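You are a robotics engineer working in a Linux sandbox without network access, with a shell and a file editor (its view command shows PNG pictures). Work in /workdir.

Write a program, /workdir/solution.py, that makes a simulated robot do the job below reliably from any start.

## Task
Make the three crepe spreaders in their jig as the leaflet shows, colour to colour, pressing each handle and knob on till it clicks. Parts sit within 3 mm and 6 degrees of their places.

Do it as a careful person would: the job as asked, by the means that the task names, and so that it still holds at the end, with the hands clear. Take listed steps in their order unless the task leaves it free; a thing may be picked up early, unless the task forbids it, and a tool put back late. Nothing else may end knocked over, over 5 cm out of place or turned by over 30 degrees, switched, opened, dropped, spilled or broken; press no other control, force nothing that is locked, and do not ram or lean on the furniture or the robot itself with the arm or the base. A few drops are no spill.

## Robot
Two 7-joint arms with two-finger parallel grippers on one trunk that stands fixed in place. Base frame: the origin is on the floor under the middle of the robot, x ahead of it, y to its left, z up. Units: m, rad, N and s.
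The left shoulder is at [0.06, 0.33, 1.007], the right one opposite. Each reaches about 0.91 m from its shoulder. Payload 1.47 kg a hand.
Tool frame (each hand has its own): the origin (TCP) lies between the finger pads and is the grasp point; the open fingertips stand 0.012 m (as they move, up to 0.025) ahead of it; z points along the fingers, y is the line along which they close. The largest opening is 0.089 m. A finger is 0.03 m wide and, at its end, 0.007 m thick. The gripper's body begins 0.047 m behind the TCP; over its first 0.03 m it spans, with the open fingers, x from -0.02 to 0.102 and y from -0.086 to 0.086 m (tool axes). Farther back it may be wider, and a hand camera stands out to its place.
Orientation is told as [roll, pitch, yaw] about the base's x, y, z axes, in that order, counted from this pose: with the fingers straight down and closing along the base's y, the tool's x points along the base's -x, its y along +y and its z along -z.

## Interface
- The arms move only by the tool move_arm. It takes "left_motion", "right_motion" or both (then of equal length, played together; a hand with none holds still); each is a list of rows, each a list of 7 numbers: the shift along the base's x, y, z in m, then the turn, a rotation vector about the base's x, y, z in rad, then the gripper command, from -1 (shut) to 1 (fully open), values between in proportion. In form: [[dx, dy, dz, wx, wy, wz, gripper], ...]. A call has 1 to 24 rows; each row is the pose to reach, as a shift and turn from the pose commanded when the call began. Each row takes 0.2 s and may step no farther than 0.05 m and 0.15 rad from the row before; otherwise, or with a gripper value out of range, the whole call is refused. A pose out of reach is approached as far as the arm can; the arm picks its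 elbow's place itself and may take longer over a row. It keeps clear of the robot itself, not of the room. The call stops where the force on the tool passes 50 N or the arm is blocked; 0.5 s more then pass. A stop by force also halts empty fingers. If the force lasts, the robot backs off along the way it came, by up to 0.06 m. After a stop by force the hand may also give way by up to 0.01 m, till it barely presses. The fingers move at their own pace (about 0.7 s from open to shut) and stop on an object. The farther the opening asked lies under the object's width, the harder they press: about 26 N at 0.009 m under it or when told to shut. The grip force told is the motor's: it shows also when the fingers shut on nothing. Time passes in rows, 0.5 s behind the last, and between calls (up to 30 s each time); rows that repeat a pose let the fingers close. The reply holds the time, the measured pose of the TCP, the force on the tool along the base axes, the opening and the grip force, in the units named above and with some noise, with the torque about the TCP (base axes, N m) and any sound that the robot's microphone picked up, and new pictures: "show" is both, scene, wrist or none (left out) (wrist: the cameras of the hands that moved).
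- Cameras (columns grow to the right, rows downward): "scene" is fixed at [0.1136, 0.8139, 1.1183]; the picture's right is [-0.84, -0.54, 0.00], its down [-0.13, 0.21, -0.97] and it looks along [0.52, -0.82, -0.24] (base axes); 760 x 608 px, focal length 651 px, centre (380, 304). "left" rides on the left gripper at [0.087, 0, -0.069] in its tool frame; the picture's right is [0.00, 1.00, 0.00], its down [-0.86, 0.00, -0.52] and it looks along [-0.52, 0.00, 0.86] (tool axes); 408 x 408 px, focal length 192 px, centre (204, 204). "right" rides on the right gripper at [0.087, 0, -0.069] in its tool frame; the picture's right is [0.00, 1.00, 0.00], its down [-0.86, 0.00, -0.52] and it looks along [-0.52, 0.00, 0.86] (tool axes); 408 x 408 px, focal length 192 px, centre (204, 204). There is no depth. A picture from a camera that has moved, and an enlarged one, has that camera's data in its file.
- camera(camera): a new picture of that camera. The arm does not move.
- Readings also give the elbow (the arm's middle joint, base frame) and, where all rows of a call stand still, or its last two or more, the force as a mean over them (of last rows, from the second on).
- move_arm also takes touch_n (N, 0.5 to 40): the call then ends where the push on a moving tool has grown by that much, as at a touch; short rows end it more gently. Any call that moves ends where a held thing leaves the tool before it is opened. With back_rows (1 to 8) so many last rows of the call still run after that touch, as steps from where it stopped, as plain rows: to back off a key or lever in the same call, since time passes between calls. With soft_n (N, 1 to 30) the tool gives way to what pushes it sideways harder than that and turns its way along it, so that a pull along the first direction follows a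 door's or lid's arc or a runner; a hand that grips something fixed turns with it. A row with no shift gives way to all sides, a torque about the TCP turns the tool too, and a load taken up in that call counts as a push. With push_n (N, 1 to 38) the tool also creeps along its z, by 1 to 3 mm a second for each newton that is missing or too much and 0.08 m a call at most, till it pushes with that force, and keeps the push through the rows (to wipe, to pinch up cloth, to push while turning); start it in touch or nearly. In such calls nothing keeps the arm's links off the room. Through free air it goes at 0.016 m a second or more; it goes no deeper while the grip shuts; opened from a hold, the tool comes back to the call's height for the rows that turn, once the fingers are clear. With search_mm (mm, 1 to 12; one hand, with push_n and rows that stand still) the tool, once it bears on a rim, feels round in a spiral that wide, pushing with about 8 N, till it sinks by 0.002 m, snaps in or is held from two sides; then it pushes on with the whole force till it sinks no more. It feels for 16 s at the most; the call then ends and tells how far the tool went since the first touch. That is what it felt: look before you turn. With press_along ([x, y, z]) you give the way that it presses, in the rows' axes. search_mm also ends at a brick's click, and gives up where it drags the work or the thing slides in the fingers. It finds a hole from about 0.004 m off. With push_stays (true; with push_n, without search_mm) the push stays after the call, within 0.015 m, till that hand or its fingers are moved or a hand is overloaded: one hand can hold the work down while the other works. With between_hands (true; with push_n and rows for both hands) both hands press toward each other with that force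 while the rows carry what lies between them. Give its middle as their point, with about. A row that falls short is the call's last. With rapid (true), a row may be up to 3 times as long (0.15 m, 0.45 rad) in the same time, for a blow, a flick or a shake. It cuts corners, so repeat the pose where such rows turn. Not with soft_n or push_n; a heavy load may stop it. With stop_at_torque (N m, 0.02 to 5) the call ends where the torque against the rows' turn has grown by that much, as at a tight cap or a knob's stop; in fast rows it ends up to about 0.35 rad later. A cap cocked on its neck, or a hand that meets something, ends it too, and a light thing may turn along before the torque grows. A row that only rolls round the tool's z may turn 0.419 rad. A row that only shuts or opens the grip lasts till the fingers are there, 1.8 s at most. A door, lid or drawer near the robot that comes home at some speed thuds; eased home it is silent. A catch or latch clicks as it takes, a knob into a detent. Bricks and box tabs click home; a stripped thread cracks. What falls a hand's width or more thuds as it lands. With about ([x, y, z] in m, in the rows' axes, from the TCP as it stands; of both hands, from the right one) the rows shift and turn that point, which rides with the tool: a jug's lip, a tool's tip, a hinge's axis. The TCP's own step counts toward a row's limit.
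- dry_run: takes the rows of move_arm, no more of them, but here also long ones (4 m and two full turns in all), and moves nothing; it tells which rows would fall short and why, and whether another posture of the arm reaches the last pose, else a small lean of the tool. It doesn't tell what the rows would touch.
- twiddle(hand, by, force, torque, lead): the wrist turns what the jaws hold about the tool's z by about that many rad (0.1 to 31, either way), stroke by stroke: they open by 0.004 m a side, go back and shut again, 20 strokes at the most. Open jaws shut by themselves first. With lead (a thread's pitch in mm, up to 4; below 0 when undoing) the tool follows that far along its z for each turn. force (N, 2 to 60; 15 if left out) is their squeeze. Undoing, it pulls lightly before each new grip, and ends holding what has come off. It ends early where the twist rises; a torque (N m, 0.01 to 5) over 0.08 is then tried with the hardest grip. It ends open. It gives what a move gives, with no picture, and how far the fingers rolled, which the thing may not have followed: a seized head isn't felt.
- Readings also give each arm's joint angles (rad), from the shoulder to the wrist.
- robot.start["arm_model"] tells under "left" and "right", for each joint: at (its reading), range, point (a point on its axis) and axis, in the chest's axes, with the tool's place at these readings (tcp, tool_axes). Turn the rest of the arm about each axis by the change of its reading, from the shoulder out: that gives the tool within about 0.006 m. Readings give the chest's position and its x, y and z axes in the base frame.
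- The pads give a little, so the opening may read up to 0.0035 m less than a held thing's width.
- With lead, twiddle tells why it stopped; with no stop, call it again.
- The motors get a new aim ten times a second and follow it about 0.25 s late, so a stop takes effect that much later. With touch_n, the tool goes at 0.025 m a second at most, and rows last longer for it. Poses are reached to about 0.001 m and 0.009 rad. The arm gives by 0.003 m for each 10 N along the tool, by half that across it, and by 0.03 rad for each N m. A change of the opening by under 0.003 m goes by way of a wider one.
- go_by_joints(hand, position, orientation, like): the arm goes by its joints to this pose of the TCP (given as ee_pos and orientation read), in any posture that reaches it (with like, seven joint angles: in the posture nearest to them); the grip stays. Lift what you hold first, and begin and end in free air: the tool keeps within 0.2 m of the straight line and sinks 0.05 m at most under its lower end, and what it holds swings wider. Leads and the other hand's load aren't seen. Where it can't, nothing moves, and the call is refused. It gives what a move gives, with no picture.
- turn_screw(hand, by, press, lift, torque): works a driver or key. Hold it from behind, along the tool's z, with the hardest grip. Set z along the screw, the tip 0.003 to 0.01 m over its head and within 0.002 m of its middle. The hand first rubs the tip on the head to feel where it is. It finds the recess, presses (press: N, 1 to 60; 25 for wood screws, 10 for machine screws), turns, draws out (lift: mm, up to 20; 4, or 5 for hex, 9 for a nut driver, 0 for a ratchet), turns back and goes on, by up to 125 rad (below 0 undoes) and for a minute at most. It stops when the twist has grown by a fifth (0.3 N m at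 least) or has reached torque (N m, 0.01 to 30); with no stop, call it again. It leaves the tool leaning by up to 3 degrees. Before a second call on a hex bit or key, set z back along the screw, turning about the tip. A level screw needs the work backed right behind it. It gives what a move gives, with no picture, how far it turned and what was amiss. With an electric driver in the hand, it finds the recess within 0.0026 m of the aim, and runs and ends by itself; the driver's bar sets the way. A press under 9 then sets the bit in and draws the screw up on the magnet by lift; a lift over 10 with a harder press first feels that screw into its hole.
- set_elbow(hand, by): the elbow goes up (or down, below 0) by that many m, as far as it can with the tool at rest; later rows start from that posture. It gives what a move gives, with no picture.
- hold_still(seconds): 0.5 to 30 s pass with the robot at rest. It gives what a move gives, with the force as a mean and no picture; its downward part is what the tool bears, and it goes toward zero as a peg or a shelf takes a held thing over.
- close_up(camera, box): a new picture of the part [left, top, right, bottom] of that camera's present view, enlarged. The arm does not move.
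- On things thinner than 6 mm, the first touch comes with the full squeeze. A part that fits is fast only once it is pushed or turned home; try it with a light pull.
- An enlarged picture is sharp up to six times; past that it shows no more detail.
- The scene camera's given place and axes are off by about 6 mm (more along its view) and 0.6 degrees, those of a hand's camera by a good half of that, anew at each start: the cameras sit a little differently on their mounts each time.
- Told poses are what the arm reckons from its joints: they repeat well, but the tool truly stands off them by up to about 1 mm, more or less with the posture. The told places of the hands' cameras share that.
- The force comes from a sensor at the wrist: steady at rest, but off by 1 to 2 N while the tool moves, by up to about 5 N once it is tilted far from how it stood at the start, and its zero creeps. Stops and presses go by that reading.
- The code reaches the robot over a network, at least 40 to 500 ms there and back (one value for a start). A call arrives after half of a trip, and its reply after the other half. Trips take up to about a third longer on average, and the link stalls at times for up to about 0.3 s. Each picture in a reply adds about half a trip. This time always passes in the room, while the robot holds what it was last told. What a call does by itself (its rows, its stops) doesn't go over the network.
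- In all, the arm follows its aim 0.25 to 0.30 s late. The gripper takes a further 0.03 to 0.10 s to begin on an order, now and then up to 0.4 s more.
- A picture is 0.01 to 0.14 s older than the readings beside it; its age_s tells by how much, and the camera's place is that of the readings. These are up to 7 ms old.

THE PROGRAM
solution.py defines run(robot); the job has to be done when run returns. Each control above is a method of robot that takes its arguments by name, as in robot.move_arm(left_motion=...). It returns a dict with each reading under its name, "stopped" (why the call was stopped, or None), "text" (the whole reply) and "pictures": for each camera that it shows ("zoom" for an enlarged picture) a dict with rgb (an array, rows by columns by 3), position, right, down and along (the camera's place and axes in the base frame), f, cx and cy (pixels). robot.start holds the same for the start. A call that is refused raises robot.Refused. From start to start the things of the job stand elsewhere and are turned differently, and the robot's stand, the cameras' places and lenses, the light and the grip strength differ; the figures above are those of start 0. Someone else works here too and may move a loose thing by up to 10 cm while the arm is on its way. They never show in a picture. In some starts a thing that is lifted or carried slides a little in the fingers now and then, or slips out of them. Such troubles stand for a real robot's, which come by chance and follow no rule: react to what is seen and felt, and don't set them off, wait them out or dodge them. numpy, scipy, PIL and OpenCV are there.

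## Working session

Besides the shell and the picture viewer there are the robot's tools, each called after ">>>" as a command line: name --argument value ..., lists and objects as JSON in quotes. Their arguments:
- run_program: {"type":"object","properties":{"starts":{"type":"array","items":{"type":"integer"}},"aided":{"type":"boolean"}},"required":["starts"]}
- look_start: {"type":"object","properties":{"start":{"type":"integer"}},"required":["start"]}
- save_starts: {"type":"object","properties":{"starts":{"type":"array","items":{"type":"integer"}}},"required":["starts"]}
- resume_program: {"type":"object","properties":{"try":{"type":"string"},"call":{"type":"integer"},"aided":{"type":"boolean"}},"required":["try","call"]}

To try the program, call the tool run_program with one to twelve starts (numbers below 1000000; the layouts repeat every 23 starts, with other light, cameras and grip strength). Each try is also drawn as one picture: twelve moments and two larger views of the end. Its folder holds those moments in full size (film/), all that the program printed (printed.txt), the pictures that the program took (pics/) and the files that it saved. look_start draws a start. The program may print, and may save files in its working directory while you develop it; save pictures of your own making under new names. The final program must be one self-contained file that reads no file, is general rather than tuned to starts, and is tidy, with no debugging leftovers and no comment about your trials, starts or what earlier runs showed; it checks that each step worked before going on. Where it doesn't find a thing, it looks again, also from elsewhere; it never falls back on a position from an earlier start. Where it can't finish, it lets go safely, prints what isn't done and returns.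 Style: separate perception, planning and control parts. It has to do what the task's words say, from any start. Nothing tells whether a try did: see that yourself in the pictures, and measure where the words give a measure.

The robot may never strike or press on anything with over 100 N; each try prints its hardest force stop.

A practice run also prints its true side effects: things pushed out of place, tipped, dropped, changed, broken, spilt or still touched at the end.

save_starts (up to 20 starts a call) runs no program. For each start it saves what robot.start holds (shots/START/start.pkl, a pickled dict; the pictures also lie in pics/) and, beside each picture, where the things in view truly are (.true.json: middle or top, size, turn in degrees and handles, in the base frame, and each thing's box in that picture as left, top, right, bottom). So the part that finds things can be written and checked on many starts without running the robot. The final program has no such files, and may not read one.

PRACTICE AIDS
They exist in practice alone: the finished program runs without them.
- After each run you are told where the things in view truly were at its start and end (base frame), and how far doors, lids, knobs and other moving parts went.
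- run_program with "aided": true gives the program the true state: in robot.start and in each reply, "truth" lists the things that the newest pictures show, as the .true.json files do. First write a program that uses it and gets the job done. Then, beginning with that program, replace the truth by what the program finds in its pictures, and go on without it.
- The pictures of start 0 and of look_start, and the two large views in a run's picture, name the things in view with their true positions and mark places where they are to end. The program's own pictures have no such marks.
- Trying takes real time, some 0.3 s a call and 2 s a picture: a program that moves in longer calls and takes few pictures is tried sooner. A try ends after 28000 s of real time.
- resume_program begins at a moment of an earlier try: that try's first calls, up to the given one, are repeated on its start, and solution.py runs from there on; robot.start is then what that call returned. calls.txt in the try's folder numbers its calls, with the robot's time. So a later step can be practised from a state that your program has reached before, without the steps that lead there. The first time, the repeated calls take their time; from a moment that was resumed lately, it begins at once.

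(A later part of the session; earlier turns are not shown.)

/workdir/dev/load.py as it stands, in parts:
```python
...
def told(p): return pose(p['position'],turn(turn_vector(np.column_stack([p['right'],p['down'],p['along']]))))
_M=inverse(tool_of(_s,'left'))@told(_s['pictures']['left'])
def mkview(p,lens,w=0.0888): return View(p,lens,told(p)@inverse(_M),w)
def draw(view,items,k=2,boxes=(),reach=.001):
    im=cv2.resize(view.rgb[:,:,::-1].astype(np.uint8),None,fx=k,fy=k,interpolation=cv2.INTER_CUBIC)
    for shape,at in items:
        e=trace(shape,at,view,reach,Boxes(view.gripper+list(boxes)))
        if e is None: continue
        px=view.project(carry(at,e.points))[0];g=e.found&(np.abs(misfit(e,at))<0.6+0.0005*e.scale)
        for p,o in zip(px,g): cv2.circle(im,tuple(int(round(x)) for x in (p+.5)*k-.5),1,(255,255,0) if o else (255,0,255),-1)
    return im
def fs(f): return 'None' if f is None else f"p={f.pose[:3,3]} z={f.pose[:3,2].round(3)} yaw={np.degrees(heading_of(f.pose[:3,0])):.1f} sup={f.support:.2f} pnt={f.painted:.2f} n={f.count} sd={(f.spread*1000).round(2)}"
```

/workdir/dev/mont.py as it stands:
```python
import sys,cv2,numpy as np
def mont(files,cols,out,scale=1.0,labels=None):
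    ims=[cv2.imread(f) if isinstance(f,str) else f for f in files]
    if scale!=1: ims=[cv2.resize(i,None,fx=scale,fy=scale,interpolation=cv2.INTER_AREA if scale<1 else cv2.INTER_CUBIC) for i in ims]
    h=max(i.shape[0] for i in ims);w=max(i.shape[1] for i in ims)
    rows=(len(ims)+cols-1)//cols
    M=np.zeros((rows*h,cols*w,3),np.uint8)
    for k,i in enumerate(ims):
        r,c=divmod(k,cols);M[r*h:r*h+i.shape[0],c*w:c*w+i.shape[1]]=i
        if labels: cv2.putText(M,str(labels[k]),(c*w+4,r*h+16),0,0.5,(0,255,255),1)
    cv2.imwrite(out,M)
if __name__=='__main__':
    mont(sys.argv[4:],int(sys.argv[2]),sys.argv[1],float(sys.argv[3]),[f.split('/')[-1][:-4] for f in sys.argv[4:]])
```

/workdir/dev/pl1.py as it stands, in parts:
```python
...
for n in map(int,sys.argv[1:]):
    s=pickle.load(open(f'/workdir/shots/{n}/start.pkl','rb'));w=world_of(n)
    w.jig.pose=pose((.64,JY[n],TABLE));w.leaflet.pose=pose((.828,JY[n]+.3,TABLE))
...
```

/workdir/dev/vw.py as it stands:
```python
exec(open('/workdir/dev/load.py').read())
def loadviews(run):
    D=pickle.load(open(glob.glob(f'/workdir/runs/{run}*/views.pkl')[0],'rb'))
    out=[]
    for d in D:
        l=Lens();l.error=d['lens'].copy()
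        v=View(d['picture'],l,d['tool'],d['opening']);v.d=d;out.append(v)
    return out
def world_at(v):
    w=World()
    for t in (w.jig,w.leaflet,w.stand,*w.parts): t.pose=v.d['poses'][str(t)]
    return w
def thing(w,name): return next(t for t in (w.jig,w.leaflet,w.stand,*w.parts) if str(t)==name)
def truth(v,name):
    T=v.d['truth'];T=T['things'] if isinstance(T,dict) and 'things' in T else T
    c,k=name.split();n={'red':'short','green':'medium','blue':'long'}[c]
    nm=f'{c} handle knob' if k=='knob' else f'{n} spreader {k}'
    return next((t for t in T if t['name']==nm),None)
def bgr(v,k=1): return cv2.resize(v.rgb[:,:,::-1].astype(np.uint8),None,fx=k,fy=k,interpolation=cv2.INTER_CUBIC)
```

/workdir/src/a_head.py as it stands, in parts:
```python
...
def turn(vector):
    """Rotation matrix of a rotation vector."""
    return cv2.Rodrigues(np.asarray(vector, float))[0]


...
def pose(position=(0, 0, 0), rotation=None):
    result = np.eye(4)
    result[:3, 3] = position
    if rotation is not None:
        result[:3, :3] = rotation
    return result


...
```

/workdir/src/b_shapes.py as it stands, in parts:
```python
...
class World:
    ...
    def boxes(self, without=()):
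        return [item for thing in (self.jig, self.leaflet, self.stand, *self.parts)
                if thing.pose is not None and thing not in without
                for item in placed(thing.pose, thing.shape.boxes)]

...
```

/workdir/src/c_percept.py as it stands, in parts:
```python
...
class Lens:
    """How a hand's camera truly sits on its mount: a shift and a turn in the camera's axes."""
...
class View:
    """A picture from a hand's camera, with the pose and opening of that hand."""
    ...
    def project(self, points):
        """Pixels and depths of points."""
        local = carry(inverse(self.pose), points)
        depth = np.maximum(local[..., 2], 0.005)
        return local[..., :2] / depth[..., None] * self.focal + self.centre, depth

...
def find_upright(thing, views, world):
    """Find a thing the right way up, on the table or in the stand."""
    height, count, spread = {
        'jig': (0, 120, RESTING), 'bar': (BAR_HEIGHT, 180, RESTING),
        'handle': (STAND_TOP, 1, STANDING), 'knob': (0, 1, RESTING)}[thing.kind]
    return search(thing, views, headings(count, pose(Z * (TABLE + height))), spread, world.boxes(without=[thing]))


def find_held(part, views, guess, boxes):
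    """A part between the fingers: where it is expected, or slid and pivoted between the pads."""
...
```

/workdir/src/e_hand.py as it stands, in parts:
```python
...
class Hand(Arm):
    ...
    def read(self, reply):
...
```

View /tmp/o.png

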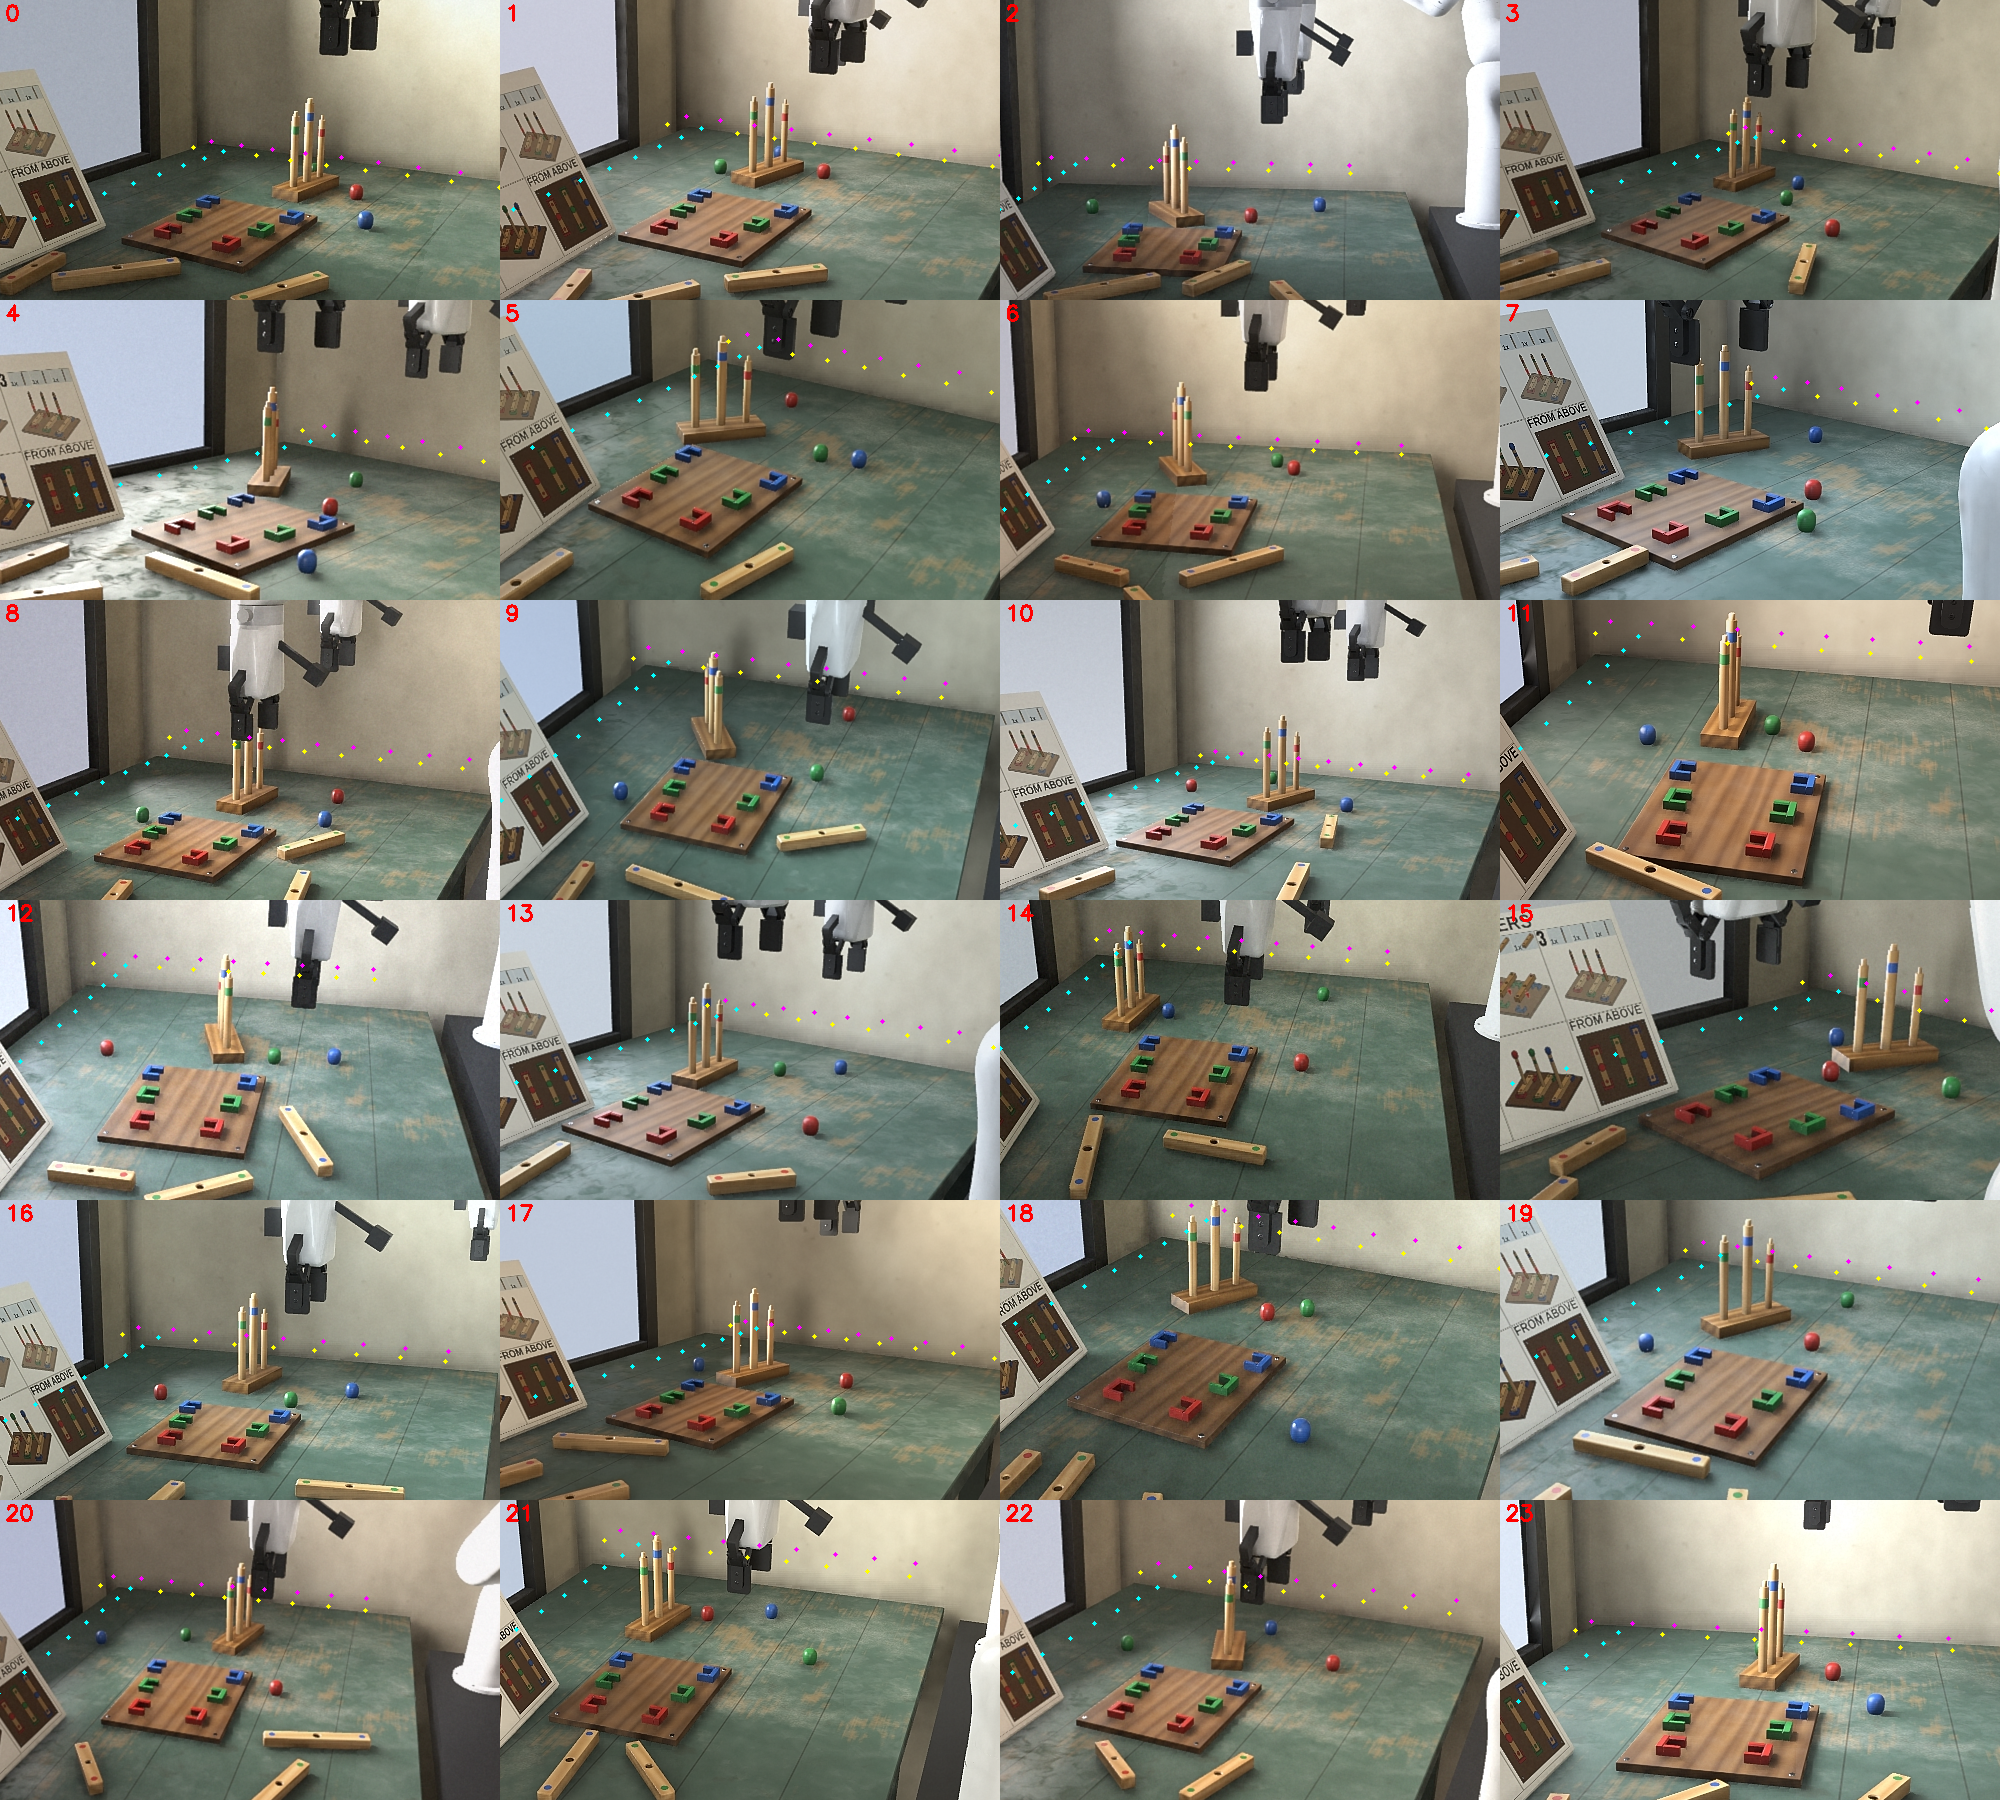

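```bash
cd /workdir && export OMP_NUM_THREADS=1 OPENBLAS_NUM_THREADS=1; cat > /tmp/b.py <<'EOF'
exec(open('/workdir/dev/load.py').read())
JY={0:-.074,1:-.074,2:-.025,3:.077,4:.026,5:.08,6:-.074,7:.026,8:.075,9:.026,10:.075,11:.026,12:.127,13:.08,14:.026,15:-.074,16:-.074,17:.15,18:.026,19:.026,20:-.074,21:.077,22:.026}
ims=[]
for n in range(0,24):
    s=pickle.load(open(f'/workdir/shots/{n}/start.pkl','rb'))
    w=World();V=[mkview(s['pictures'][c],Lens()) for c in ('left','right')]
    sc=View(s['pictures']['scene'],Lens(),pose((0,0,5)),0.08)
    t=time.time();f=find_upright(w.jig,V,w);f2=find_upright(w.jig,[sc],w)
    print(n,JY[n%23],f and (f.pose[:2,3],round(f.support,2),f.count),'|',f2 and (f2.pose[:2,3],round(f2.support,2),f2.count),round(time.time()-t,1))
    v=V[1]
    im=np.ascontiguousarray(v.rgb[:,:,::-1].astype(np.uint8))
    y=(f or f2).pose[1,3]-0.6
    px=v.project(np.array([[x,y,TABLE] for x in np.linspace(0.3,1.04,12)]+[[1.04,y+d,TABLE] for d in np.linspace(0,1.2,14)]))[0]
    for p in px: cv2.circle(im,tuple(int(x) for x in p),2,(0,255,255),-1)
    im=im[:260].copy();cv2.putText(im,str(n),(5,20),0,.7,(0,0,255),2);ims.append(im)
cv2.imwrite('/tmp/o.png',np.vstack([np.hstack(ims[k:k+4]) for k in range(0,24,4)]))
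EOF
python3 /tmp/b.py; grep -E "leaflet|calibrate" runs/007_start2/printed.txt
cat > /tmp/a.py <<'EOF'
exec(open('/workdir/dev/vw.py').read())
V=loadviews('007')
ims=[]
up=turn(Y*LEAFLET_LEAN)@Z
for v in V[:10]:
    im=bgr(v)
    for c,col in (((0.825,0.341),(0,255,255)),((0.792,0.34),(255,0,255))):
        o=np.array([*c,TABLE]);h=LEAFLET_WIDTH/2
        pts=[o+Y*y+up*z for y in np.linspace(-h,h,15) for z in (0,LEAFLET_HEIGHT)]+[o+Y*y+up*z for y in (-h,h) for z in np.linspace(0,LEAFLET_HEIGHT,10)]
        for p in v.project(np.array(pts))[0]: cv2.circle(im,tuple(int(x) for x in np.clip(p,-99,999)),1,col,-1)
    ims.append(im)
cv2.imwrite('/tmp/o2.png',np.vstack([np.hstack(ims[:5]),np.hstack(ims[5:])]))
EOF
python3 /tmp/a.py
```

```text
0 -0.074 (array([ 0.6408, -0.075 ]), np.float64(0.71), 141) | None 0.6
1 -0.074 None | (array([ 0.6343, -0.0963]), np.float64(0.86), 133) 0.7
2 -0.025 (array([ 0.6427, -0.0282]), np.float64(0.56), 161) | None 0.7
3 0.077 (array([0.638 , 0.0799]), np.float64(0.61), 178) | (array([0.663, 0.049]), np.float64(0.62), 96) 0.7
4 0.026 (array([0.6378, 0.0261]), np.float64(0.87), 253) | (array([0.6418, 0.0372]), np.float64(0.78), 145) 0.6
5 0.08 (array([0.6417, 0.0823]), np.float64(0.76), 218) | (array([0.6459, 0.0734]), np.float64(0.93), 171) 0.7
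6 -0.074 None | (array([ 0.6699, -0.0878]), np.float64(0.68), 77) 0.6
7 0.026 None | (array([0.631 , 0.0312]), np.float64(0.87), 173) 0.7
8 0.075 (array([0.6364, 0.0725]), np.float64(0.65), 206) | (array([0.629, 0.097]), np.float64(0.8), 117) 0.7
9 0.026 (array([0.6375, 0.0258]), np.float64(0.75), 207) | (array([ 0.6359, -0.0199]), np.float64(0.57), 82) 0.7
10 0.075 (array([0.6382, 0.0735]), np.float64(0.6), 174) | (array([0.6409, 0.0654]), np.float64(0.7), 91) 0.6
11 0.026 (array([0.6378, 0.0243]), np.float64(0.7), 200) | (array([0.6428, 0.0338]), np.float64(0.93), 174) 0.7
12 0.127 (array([0.6371, 0.1285]), np.float64(0.81), 244) | (array([0.6369, 0.1259]), np.float64(0.81), 121) 0.7
13 0.08 None | (array([0.6397, 0.0865]), np.float64(0.74), 126) 0.7
14 0.026 (array([0.643 , 0.0263]), np.float64(0.67), 202) | (array([0.6386, 0.0236]), np.float64(0.94), 136) 0.7
15 -0.074 (array([ 0.6405, -0.0754]), np.float64(0.79), 224) | (array([ 0.6386, -0.0795]), np.float64(0.91), 190) 0.7
16 -0.074 (array([ 0.639 , -0.0721]), np.float64(0.62), 114) | (array([ 0.6201, -0.0529]), np.float64(0.61), 83) 0.8
17 0.15 None | None 0.6
[  16.8]  leaflet (array([0.792, 0.34 , 0.74 ]), -0.055)
[  39.9]  calibrate [2, 3, 4, 5, 1] [ 5.576  -0.5402 -2.3068  2.5723 -4.0076 -0.2189] [ 0.6405 -0.0242  0.741 ] -0.0004
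[  65.5]  calibrate [6, 7, 8, 9, 0] [ 0.7953  1.0193 -0.8801 -0.8138 -1.3761 -3.8448] [ 0.6398 -0.0246  0.741 ] 0.0015
[  65.5]  leaflet (array([0.792, 0.342, 0.74 ]), -0.01)Traceback (most recent call last):
  File "/tmp/b.py", line 12, in <module>
    y=(f or f2).pose[1,3]-0.6
      ^^^^^^^^^^^^^^
AttributeError: 'NoneType' object has no attribute 'pose'
```

View /tmp/o.png

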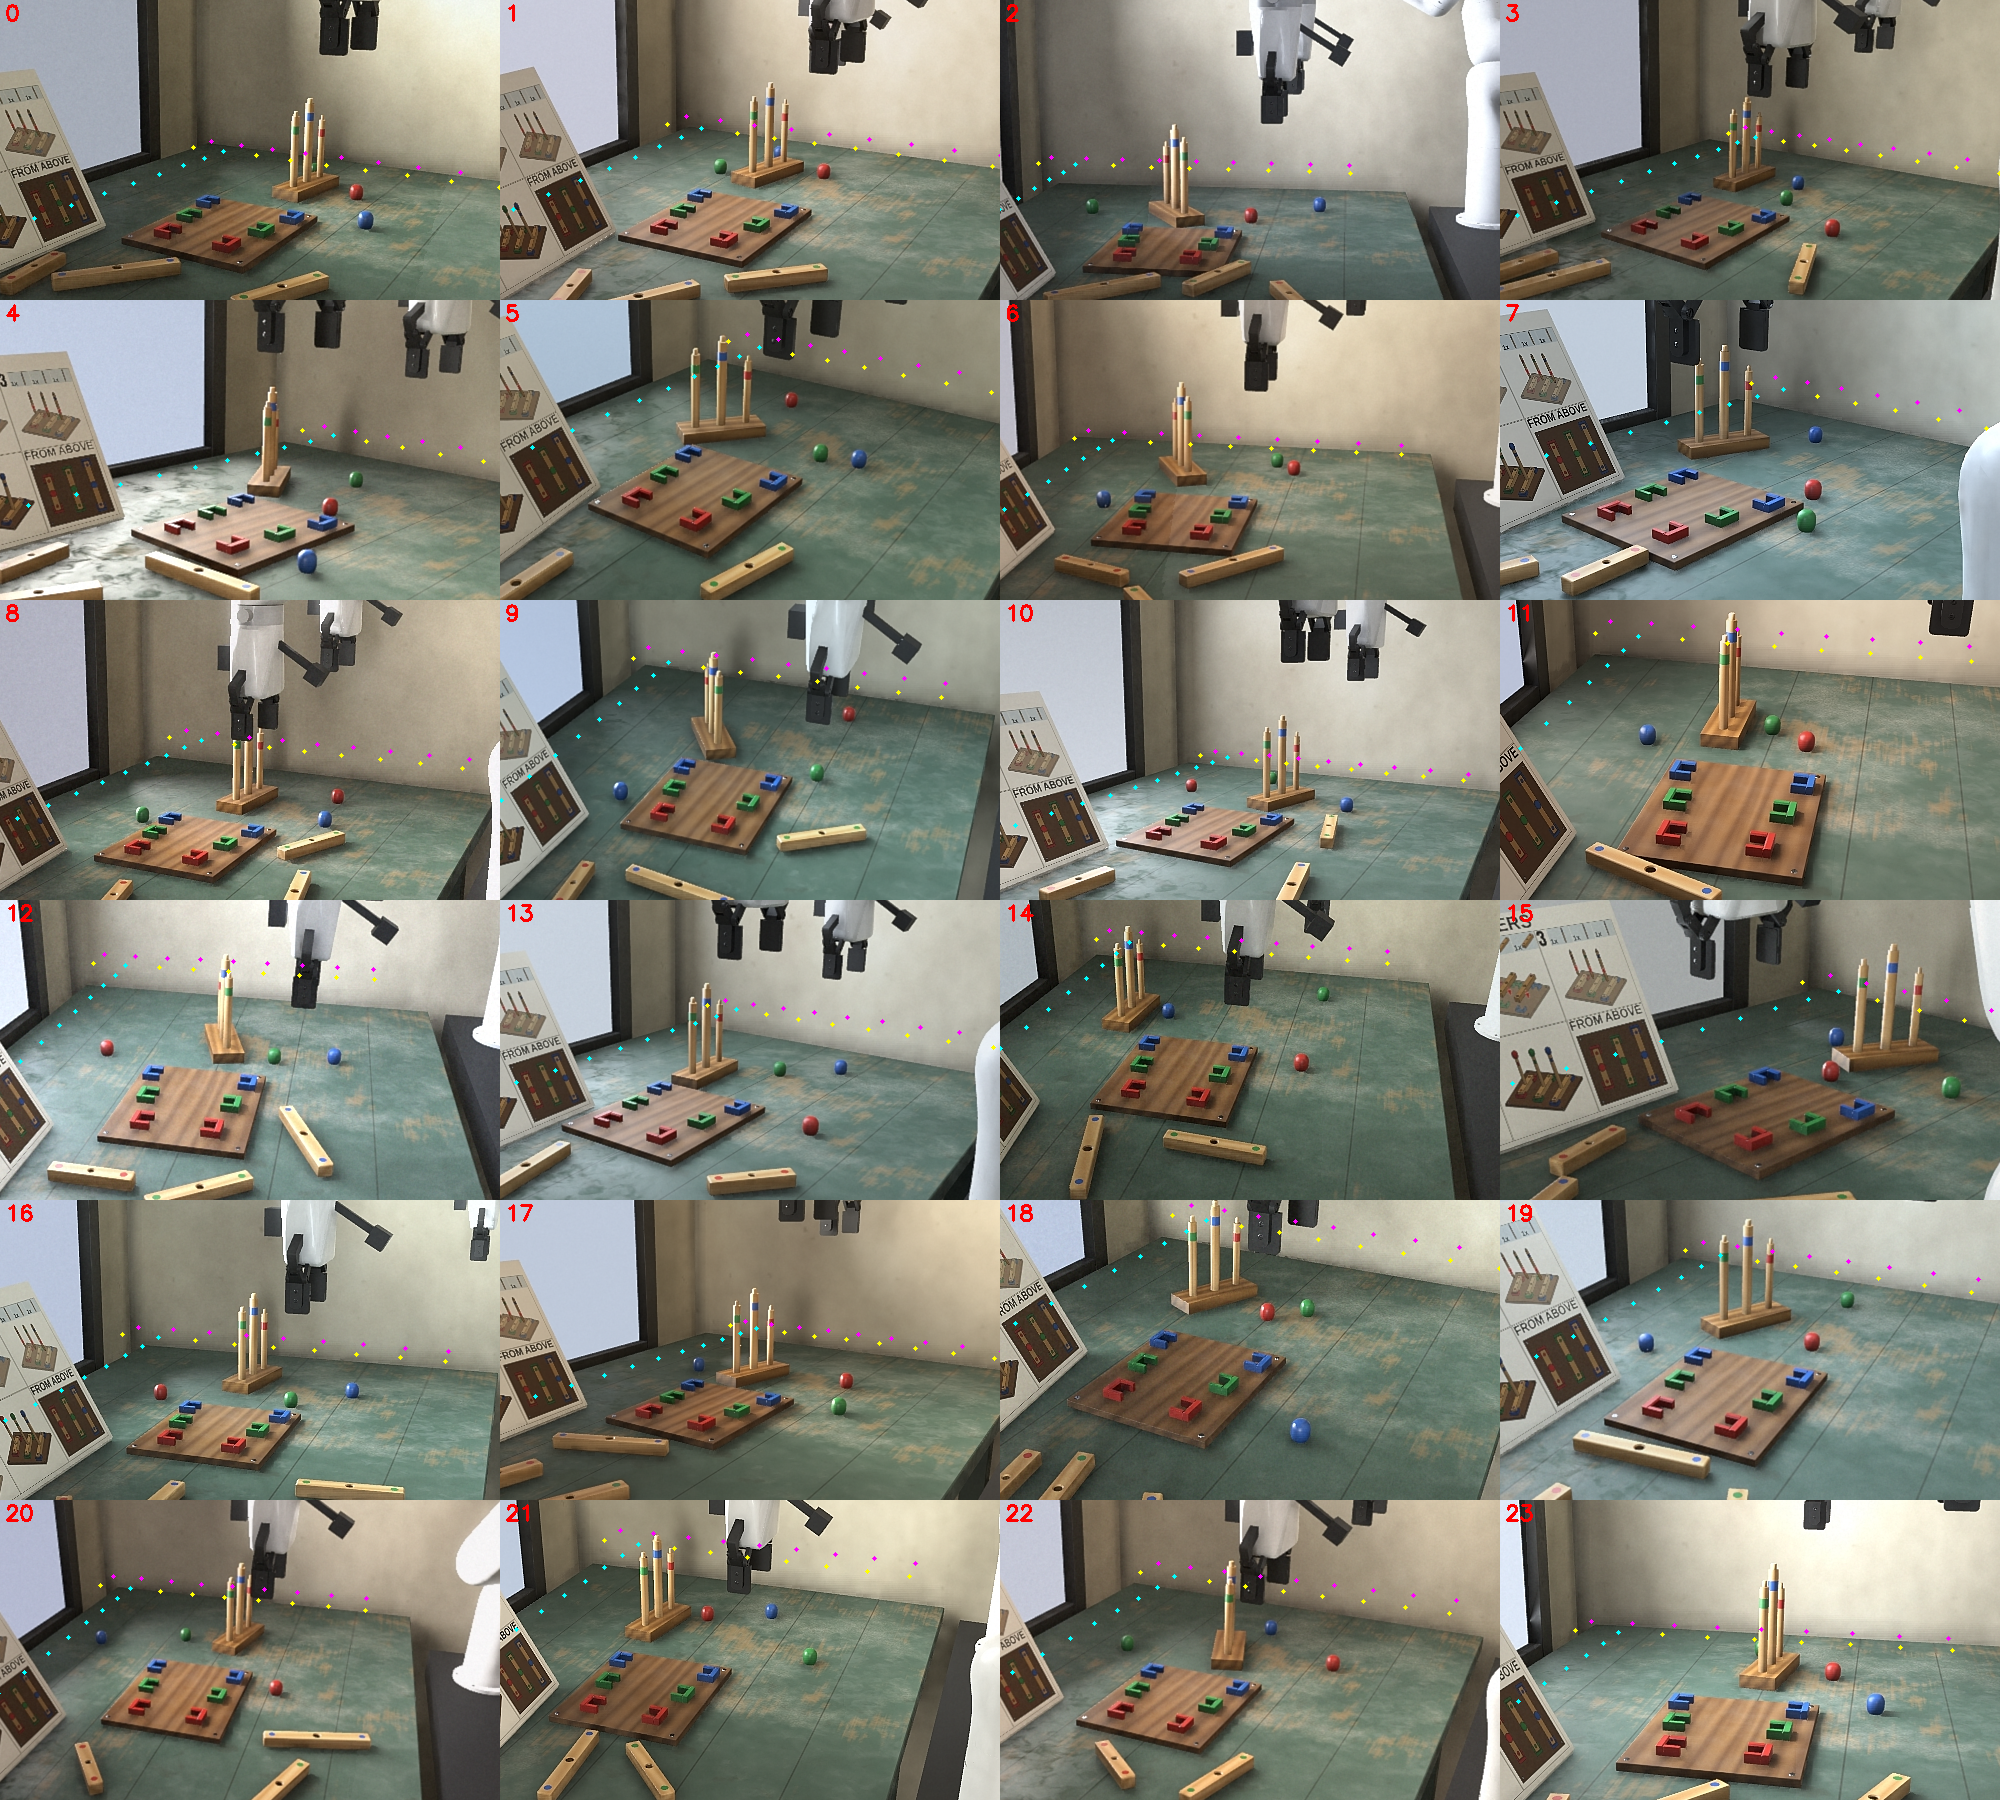

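View /tmp/o2.png

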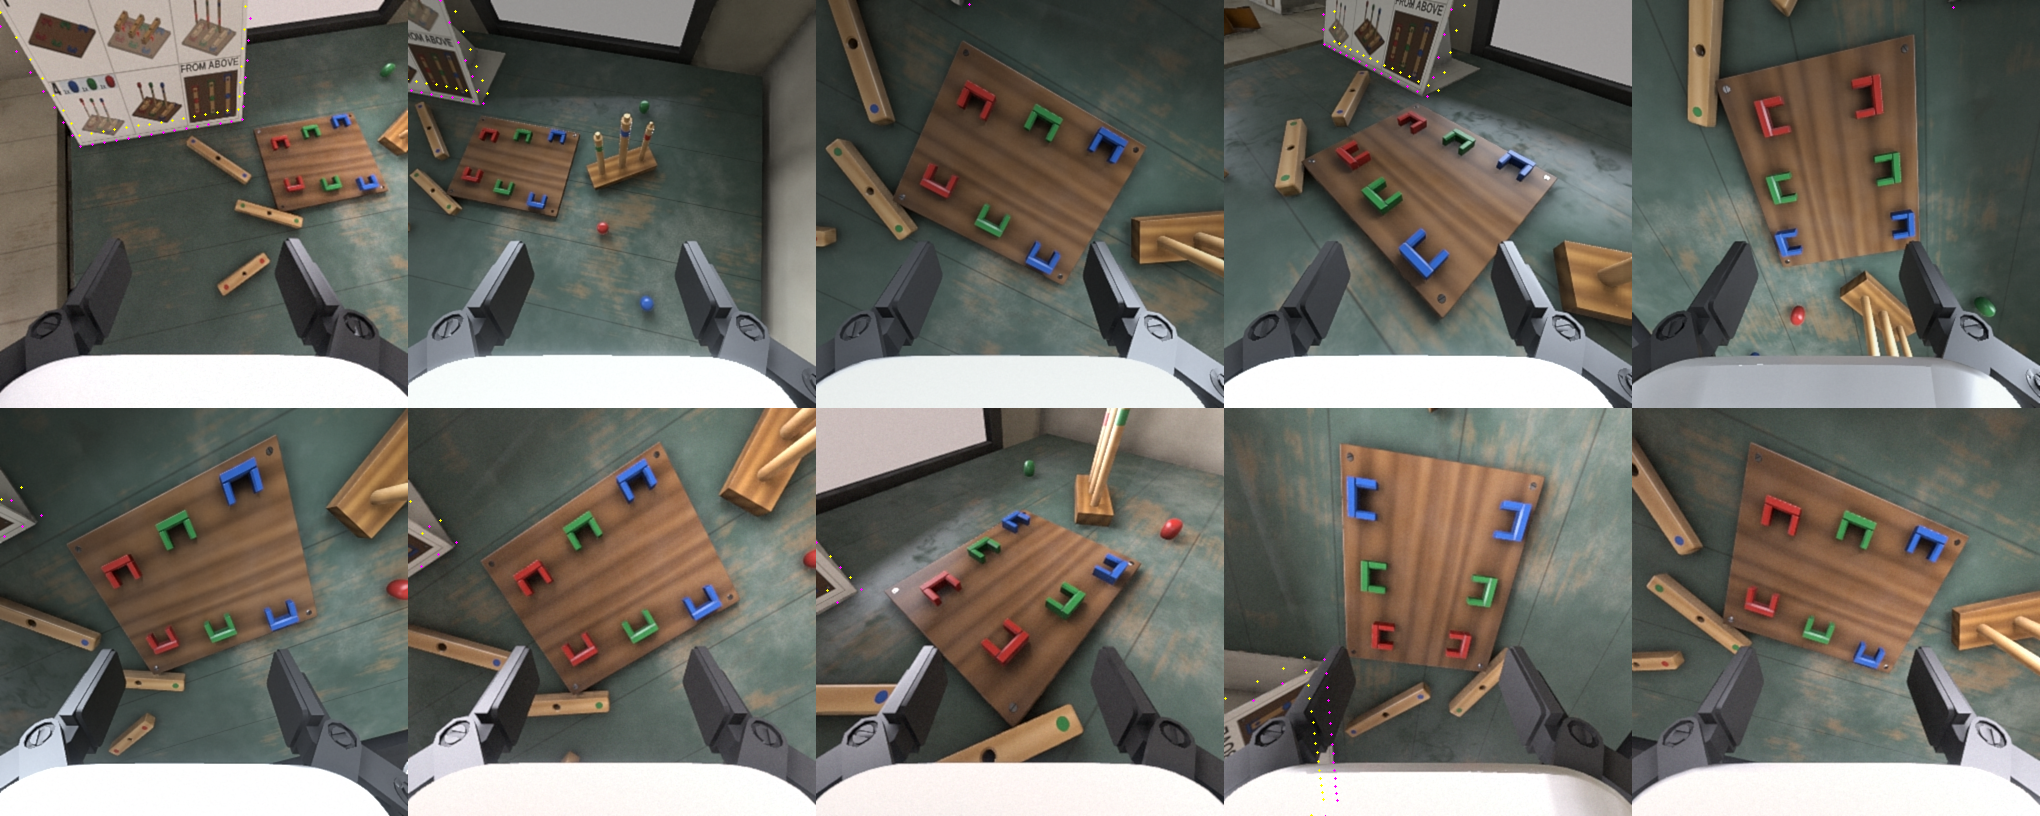

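```bash
cd /workdir && export OMP_NUM_THREADS=1 OPENBLAS_NUM_THREADS=1; cat > /tmp/b.py <<'EOF'
exec(open('/workdir/dev/load.py').read())
JY={0:-.074,1:-.074,2:-.025,3:.077,4:.026,5:.08,6:-.074,7:.026,8:.075,9:.026,10:.075,11:.026,12:.127,13:.08,14:.026,15:-.074,16:-.074,17:.15,18:.026,19:.026,20:-.074,21:.077,22:.026}
ims=[];out={}
for n in range(0,24):
    s=pickle.load(open(f'/workdir/shots/{n}/start.pkl','rb'))
    w=World();V=[mkview(s['pictures'][c],Lens()) for c in ('left','right')]
    F=[find_upright(w.jig,[v],w) for v in V]
    print(n,JY[n%23],[f and (f.pose[:2,3],round(float(f.support),2),f.count) for f in F])
    f=max(filter(None,F),key=merit,default=None)
    v=V[1]
    im=np.ascontiguousarray(v.rgb[:,:,::-1].astype(np.uint8))
    y=(f.pose[1,3] if f else JY[n%23])-0.6
    px=v.project(np.array([[x,y,TABLE] for x in np.linspace(0.3,1.04,12)]+[[1.04,y+d,TABLE] for d in np.linspace(0,1.2,14)]))[0]
    for p in px: cv2.circle(im,tuple(int(x) for x in p),2,(0,255,255),-1)
    im=im[:260].copy();cv2.putText(im,str(n),(5,20),0,.7,(0,0,255),2);ims.append(im)
cv2.imwrite('/tmp/o.png',np.vstack([np.hstack(ims[k:k+4]) for k in range(0,24,4)]))
EOF
python3 /tmp/b.py
```

```text
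0 -0.074 [(array([ 0.6403, -0.0746]), 0.88, 126), (array([ 0.6405, -0.0812]), 0.91, 50)]
1 -0.074 [None, (array([ 0.6376, -0.0744]), 0.91, 156)]
2 -0.025 [(array([ 0.6379, -0.0253]), 0.89, 133), (array([ 0.6425, -0.029 ]), 0.9, 129)]
3 0.077 [(array([0.637 , 0.0803]), 0.9, 136), (array([0.6392, 0.0725]), 0.86, 124)]
4 0.026 [(array([0.6381, 0.0257]), 0.82, 120), (array([0.6378, 0.0262]), 0.92, 133)]
5 0.08 [(array([0.6409, 0.082 ]), 0.9, 131), (array([0.6446, 0.0823]), 0.78, 111)]
6 -0.074 [(array([ 0.6389, -0.0814]), 0.92, 140), (array([ 0.6349, -0.073 ]), 0.86, 113)]
7 0.026 [(array([0.6379, 0.017 ]), 0.76, 98), (array([0.6445, 0.0223]), 0.89, 132)]
8 0.075 [(array([0.638 , 0.0714]), 0.69, 109), (array([0.6342, 0.073 ]), 0.82, 128)]
9 0.026 [(array([0.6388, 0.0251]), 0.89, 110), (array([0.6336, 0.0264]), 0.82, 129)]
10 0.075 [(array([0.6388, 0.0784]), 0.58, 85), (array([0.6372, 0.0725]), 0.85, 122)]
11 0.026 [(array([0.6423, 0.0232]), 0.85, 123), (array([0.6376, 0.0247]), 0.87, 122)]
12 0.127 [(array([0.6373, 0.1281]), 0.84, 147), (array([0.6383, 0.1296]), 0.77, 98)]
13 0.08 [(array([0.6369, 0.0706]), 0.79, 129), (array([0.6414, 0.0788]), 0.91, 134)]
14 0.026 [(array([0.6438, 0.0257]), 0.84, 135), (array([0.636 , 0.0273]), 0.83, 118)]
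15 -0.074 [(array([ 0.64 , -0.075]), 0.83, 166), (array([ 0.6427, -0.0774]), 0.85, 72)]
16 -0.074 [(array([ 0.64  , -0.0734]), 0.74, 98), (array([ 0.6377, -0.0695]), 0.94, 46)]
17 0.15 [(array([0.6381, 0.1179]), 0.82, 124), (array([0.6402, 0.1262]), 0.83, 139)]
18 0.026 [(array([0.6407, 0.032 ]), 0.84, 124), (array([0.6416, 0.0272]), 0.85, 138)]
19 0.026 [(array([0.6477, 0.0181]), 0.61, 106), (array([0.6445, 0.0249]), 0.9, 124)]
20 -0.074 [(array([ 0.6397, -0.0712]), 0.93, 140), (array([ 0.6429, -0.0678]), 0.8, 90)]
21 0.077 [(array([0.6402, 0.0778]), 0.85, 143), (array([0.6374, 0.0787]), 0.82, 104)]
22 0.026 [(array([0.6379, 0.027 ]), 0.75, 115), (array([0.6393, 0.0255]), 0.86, 123)]
23 -0.074 [(array([ 0.6399, -0.0783]), 0.85, 121), (array([ 0.6424, -0.0697]), 0.94, 180)]
```

View /tmp/o.png

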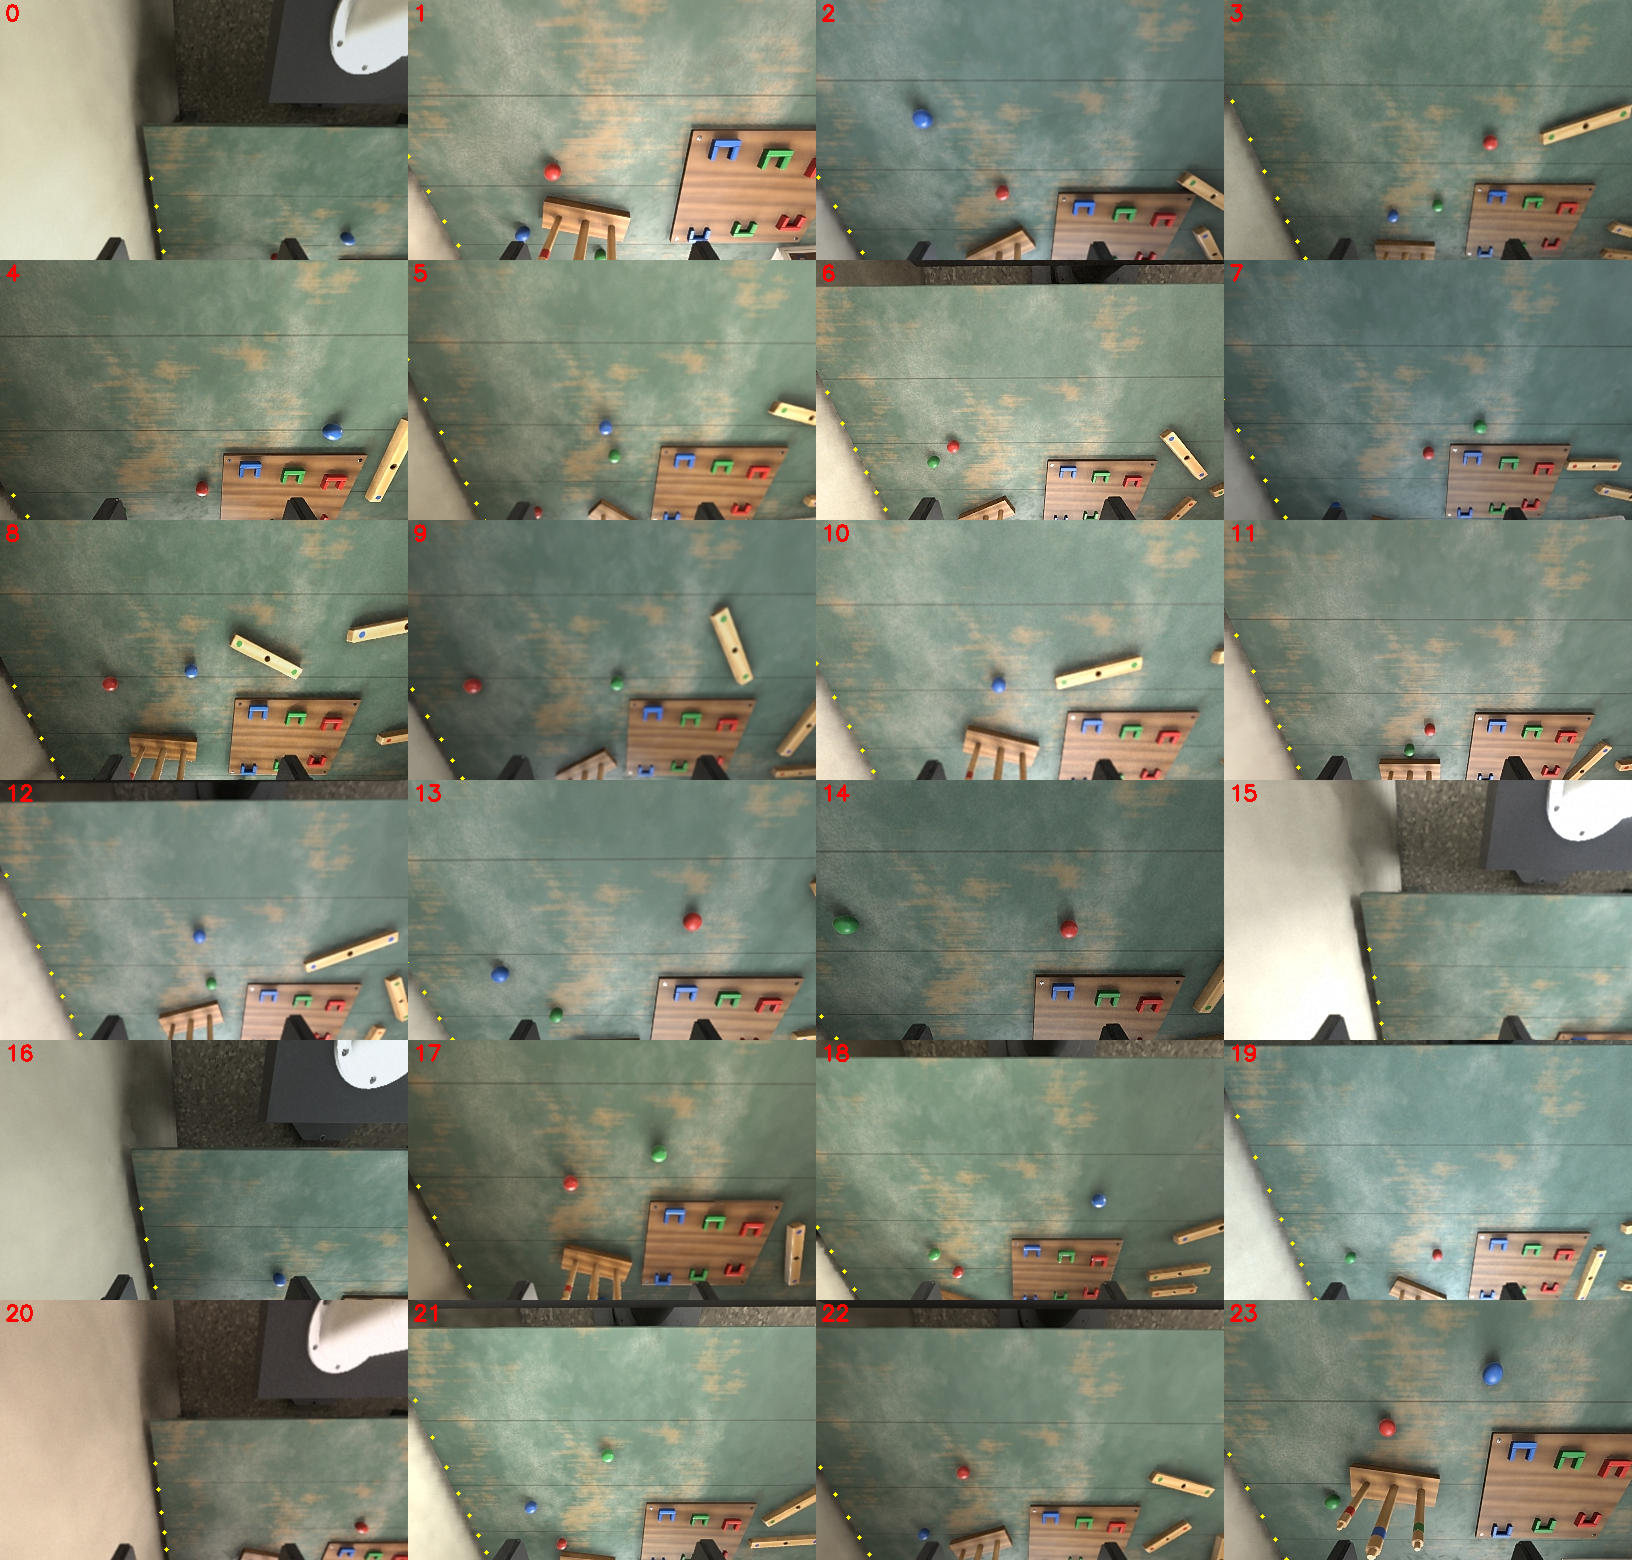

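```bash
cd /workdir && export OMP_NUM_THREADS=1 OPENBLAS_NUM_THREADS=1; grep -n "v\[93\]" runs/007_start2/printed.txt; cat > /tmp/a.py <<'EOF'
exec(open('/workdir/dev/vw.py').read())
V=loadviews('007')
v=V[93];w=world_at(v);h=w.handles[RED];k=w.knobs[RED];k.pose=v.tool@v.d['hold']
f=fit(h.shape,h.pose,[v],SETTLED,w.boxes([h]),pivot=h.middle);print(fs(f))
a=draw(v,[(h.shape,f.pose)],k=2,boxes=w.boxes([h]))
b=draw(V[92],[(k.shape,V[92].tool@v.d['hold'])],k=2)
v=V[58];w=world_at(v);h=w.handles[BLUE];f=find_held(h,[v],v.tool@v.d['hold'],w.boxes([h]));print(fs(f),f.pose[:3,3]-(v.tool@v.d['hold'])[:3,3])
c=draw(v,[(h.shape,f.pose)],k=4)[400:1216,400:1216]
v=V[59];w=world_at(v);h=w.handles[BLUE];f=find_held(h,[v],v.tool@v.d['hold'],w.boxes([h]));print(fs(f))
d=draw(v,[(h.shape,f.pose)],k=4)[400:1216,400:1216]
cv2.imwrite('/tmp/o.png',np.vstack([np.hstack([a,b]),np.hstack([c,d])]))
EOF
python3 /tmp/a.py
```

```text
603:[ 776.0]  find_held red knob v[93] p=[ 0.6668 -0.3195  0.9107] z=[0.    0.005 1.   ] yaw=-20.7 sup=1.00 pnt=0.95 n=39 TRUE c=[0.667, -0.32, 0.925] tilt=1 err=[-0.2  0.5  0.2] (0.3s)
604:[ 776.0]  find_again red handle v[93] None TRUE c=[0.706, -0.326, 0.821] tilt=0 (0.0s)
p=[ 0.7067 -0.3253  0.7621] z=[-0.002  0.004  1.   ] yaw=-5.6 sup=1.00 pnt=0.00 n=17 sd=[ 0.45  0.38  0.5   2.89  2.86 20.  ]
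p=[ 0.6803 -0.283   0.7986] z=[ 0.015 -0.002  1.   ] yaw=-19.5 sup=0.77 pnt=0.86 n=121 sd=[0.32 0.14 0.34 7.75 3.44 2.79] [ 0.0001 -0.001  -0.0035]
p=[ 0.593  -0.1103  0.8059] z=[0.213 0.013 0.977] yaw=0.3 sup=0.72 pnt=0.87 n=121 sd=[ 0.66  0.14  0.74  7.96 14.81  2.26]
```

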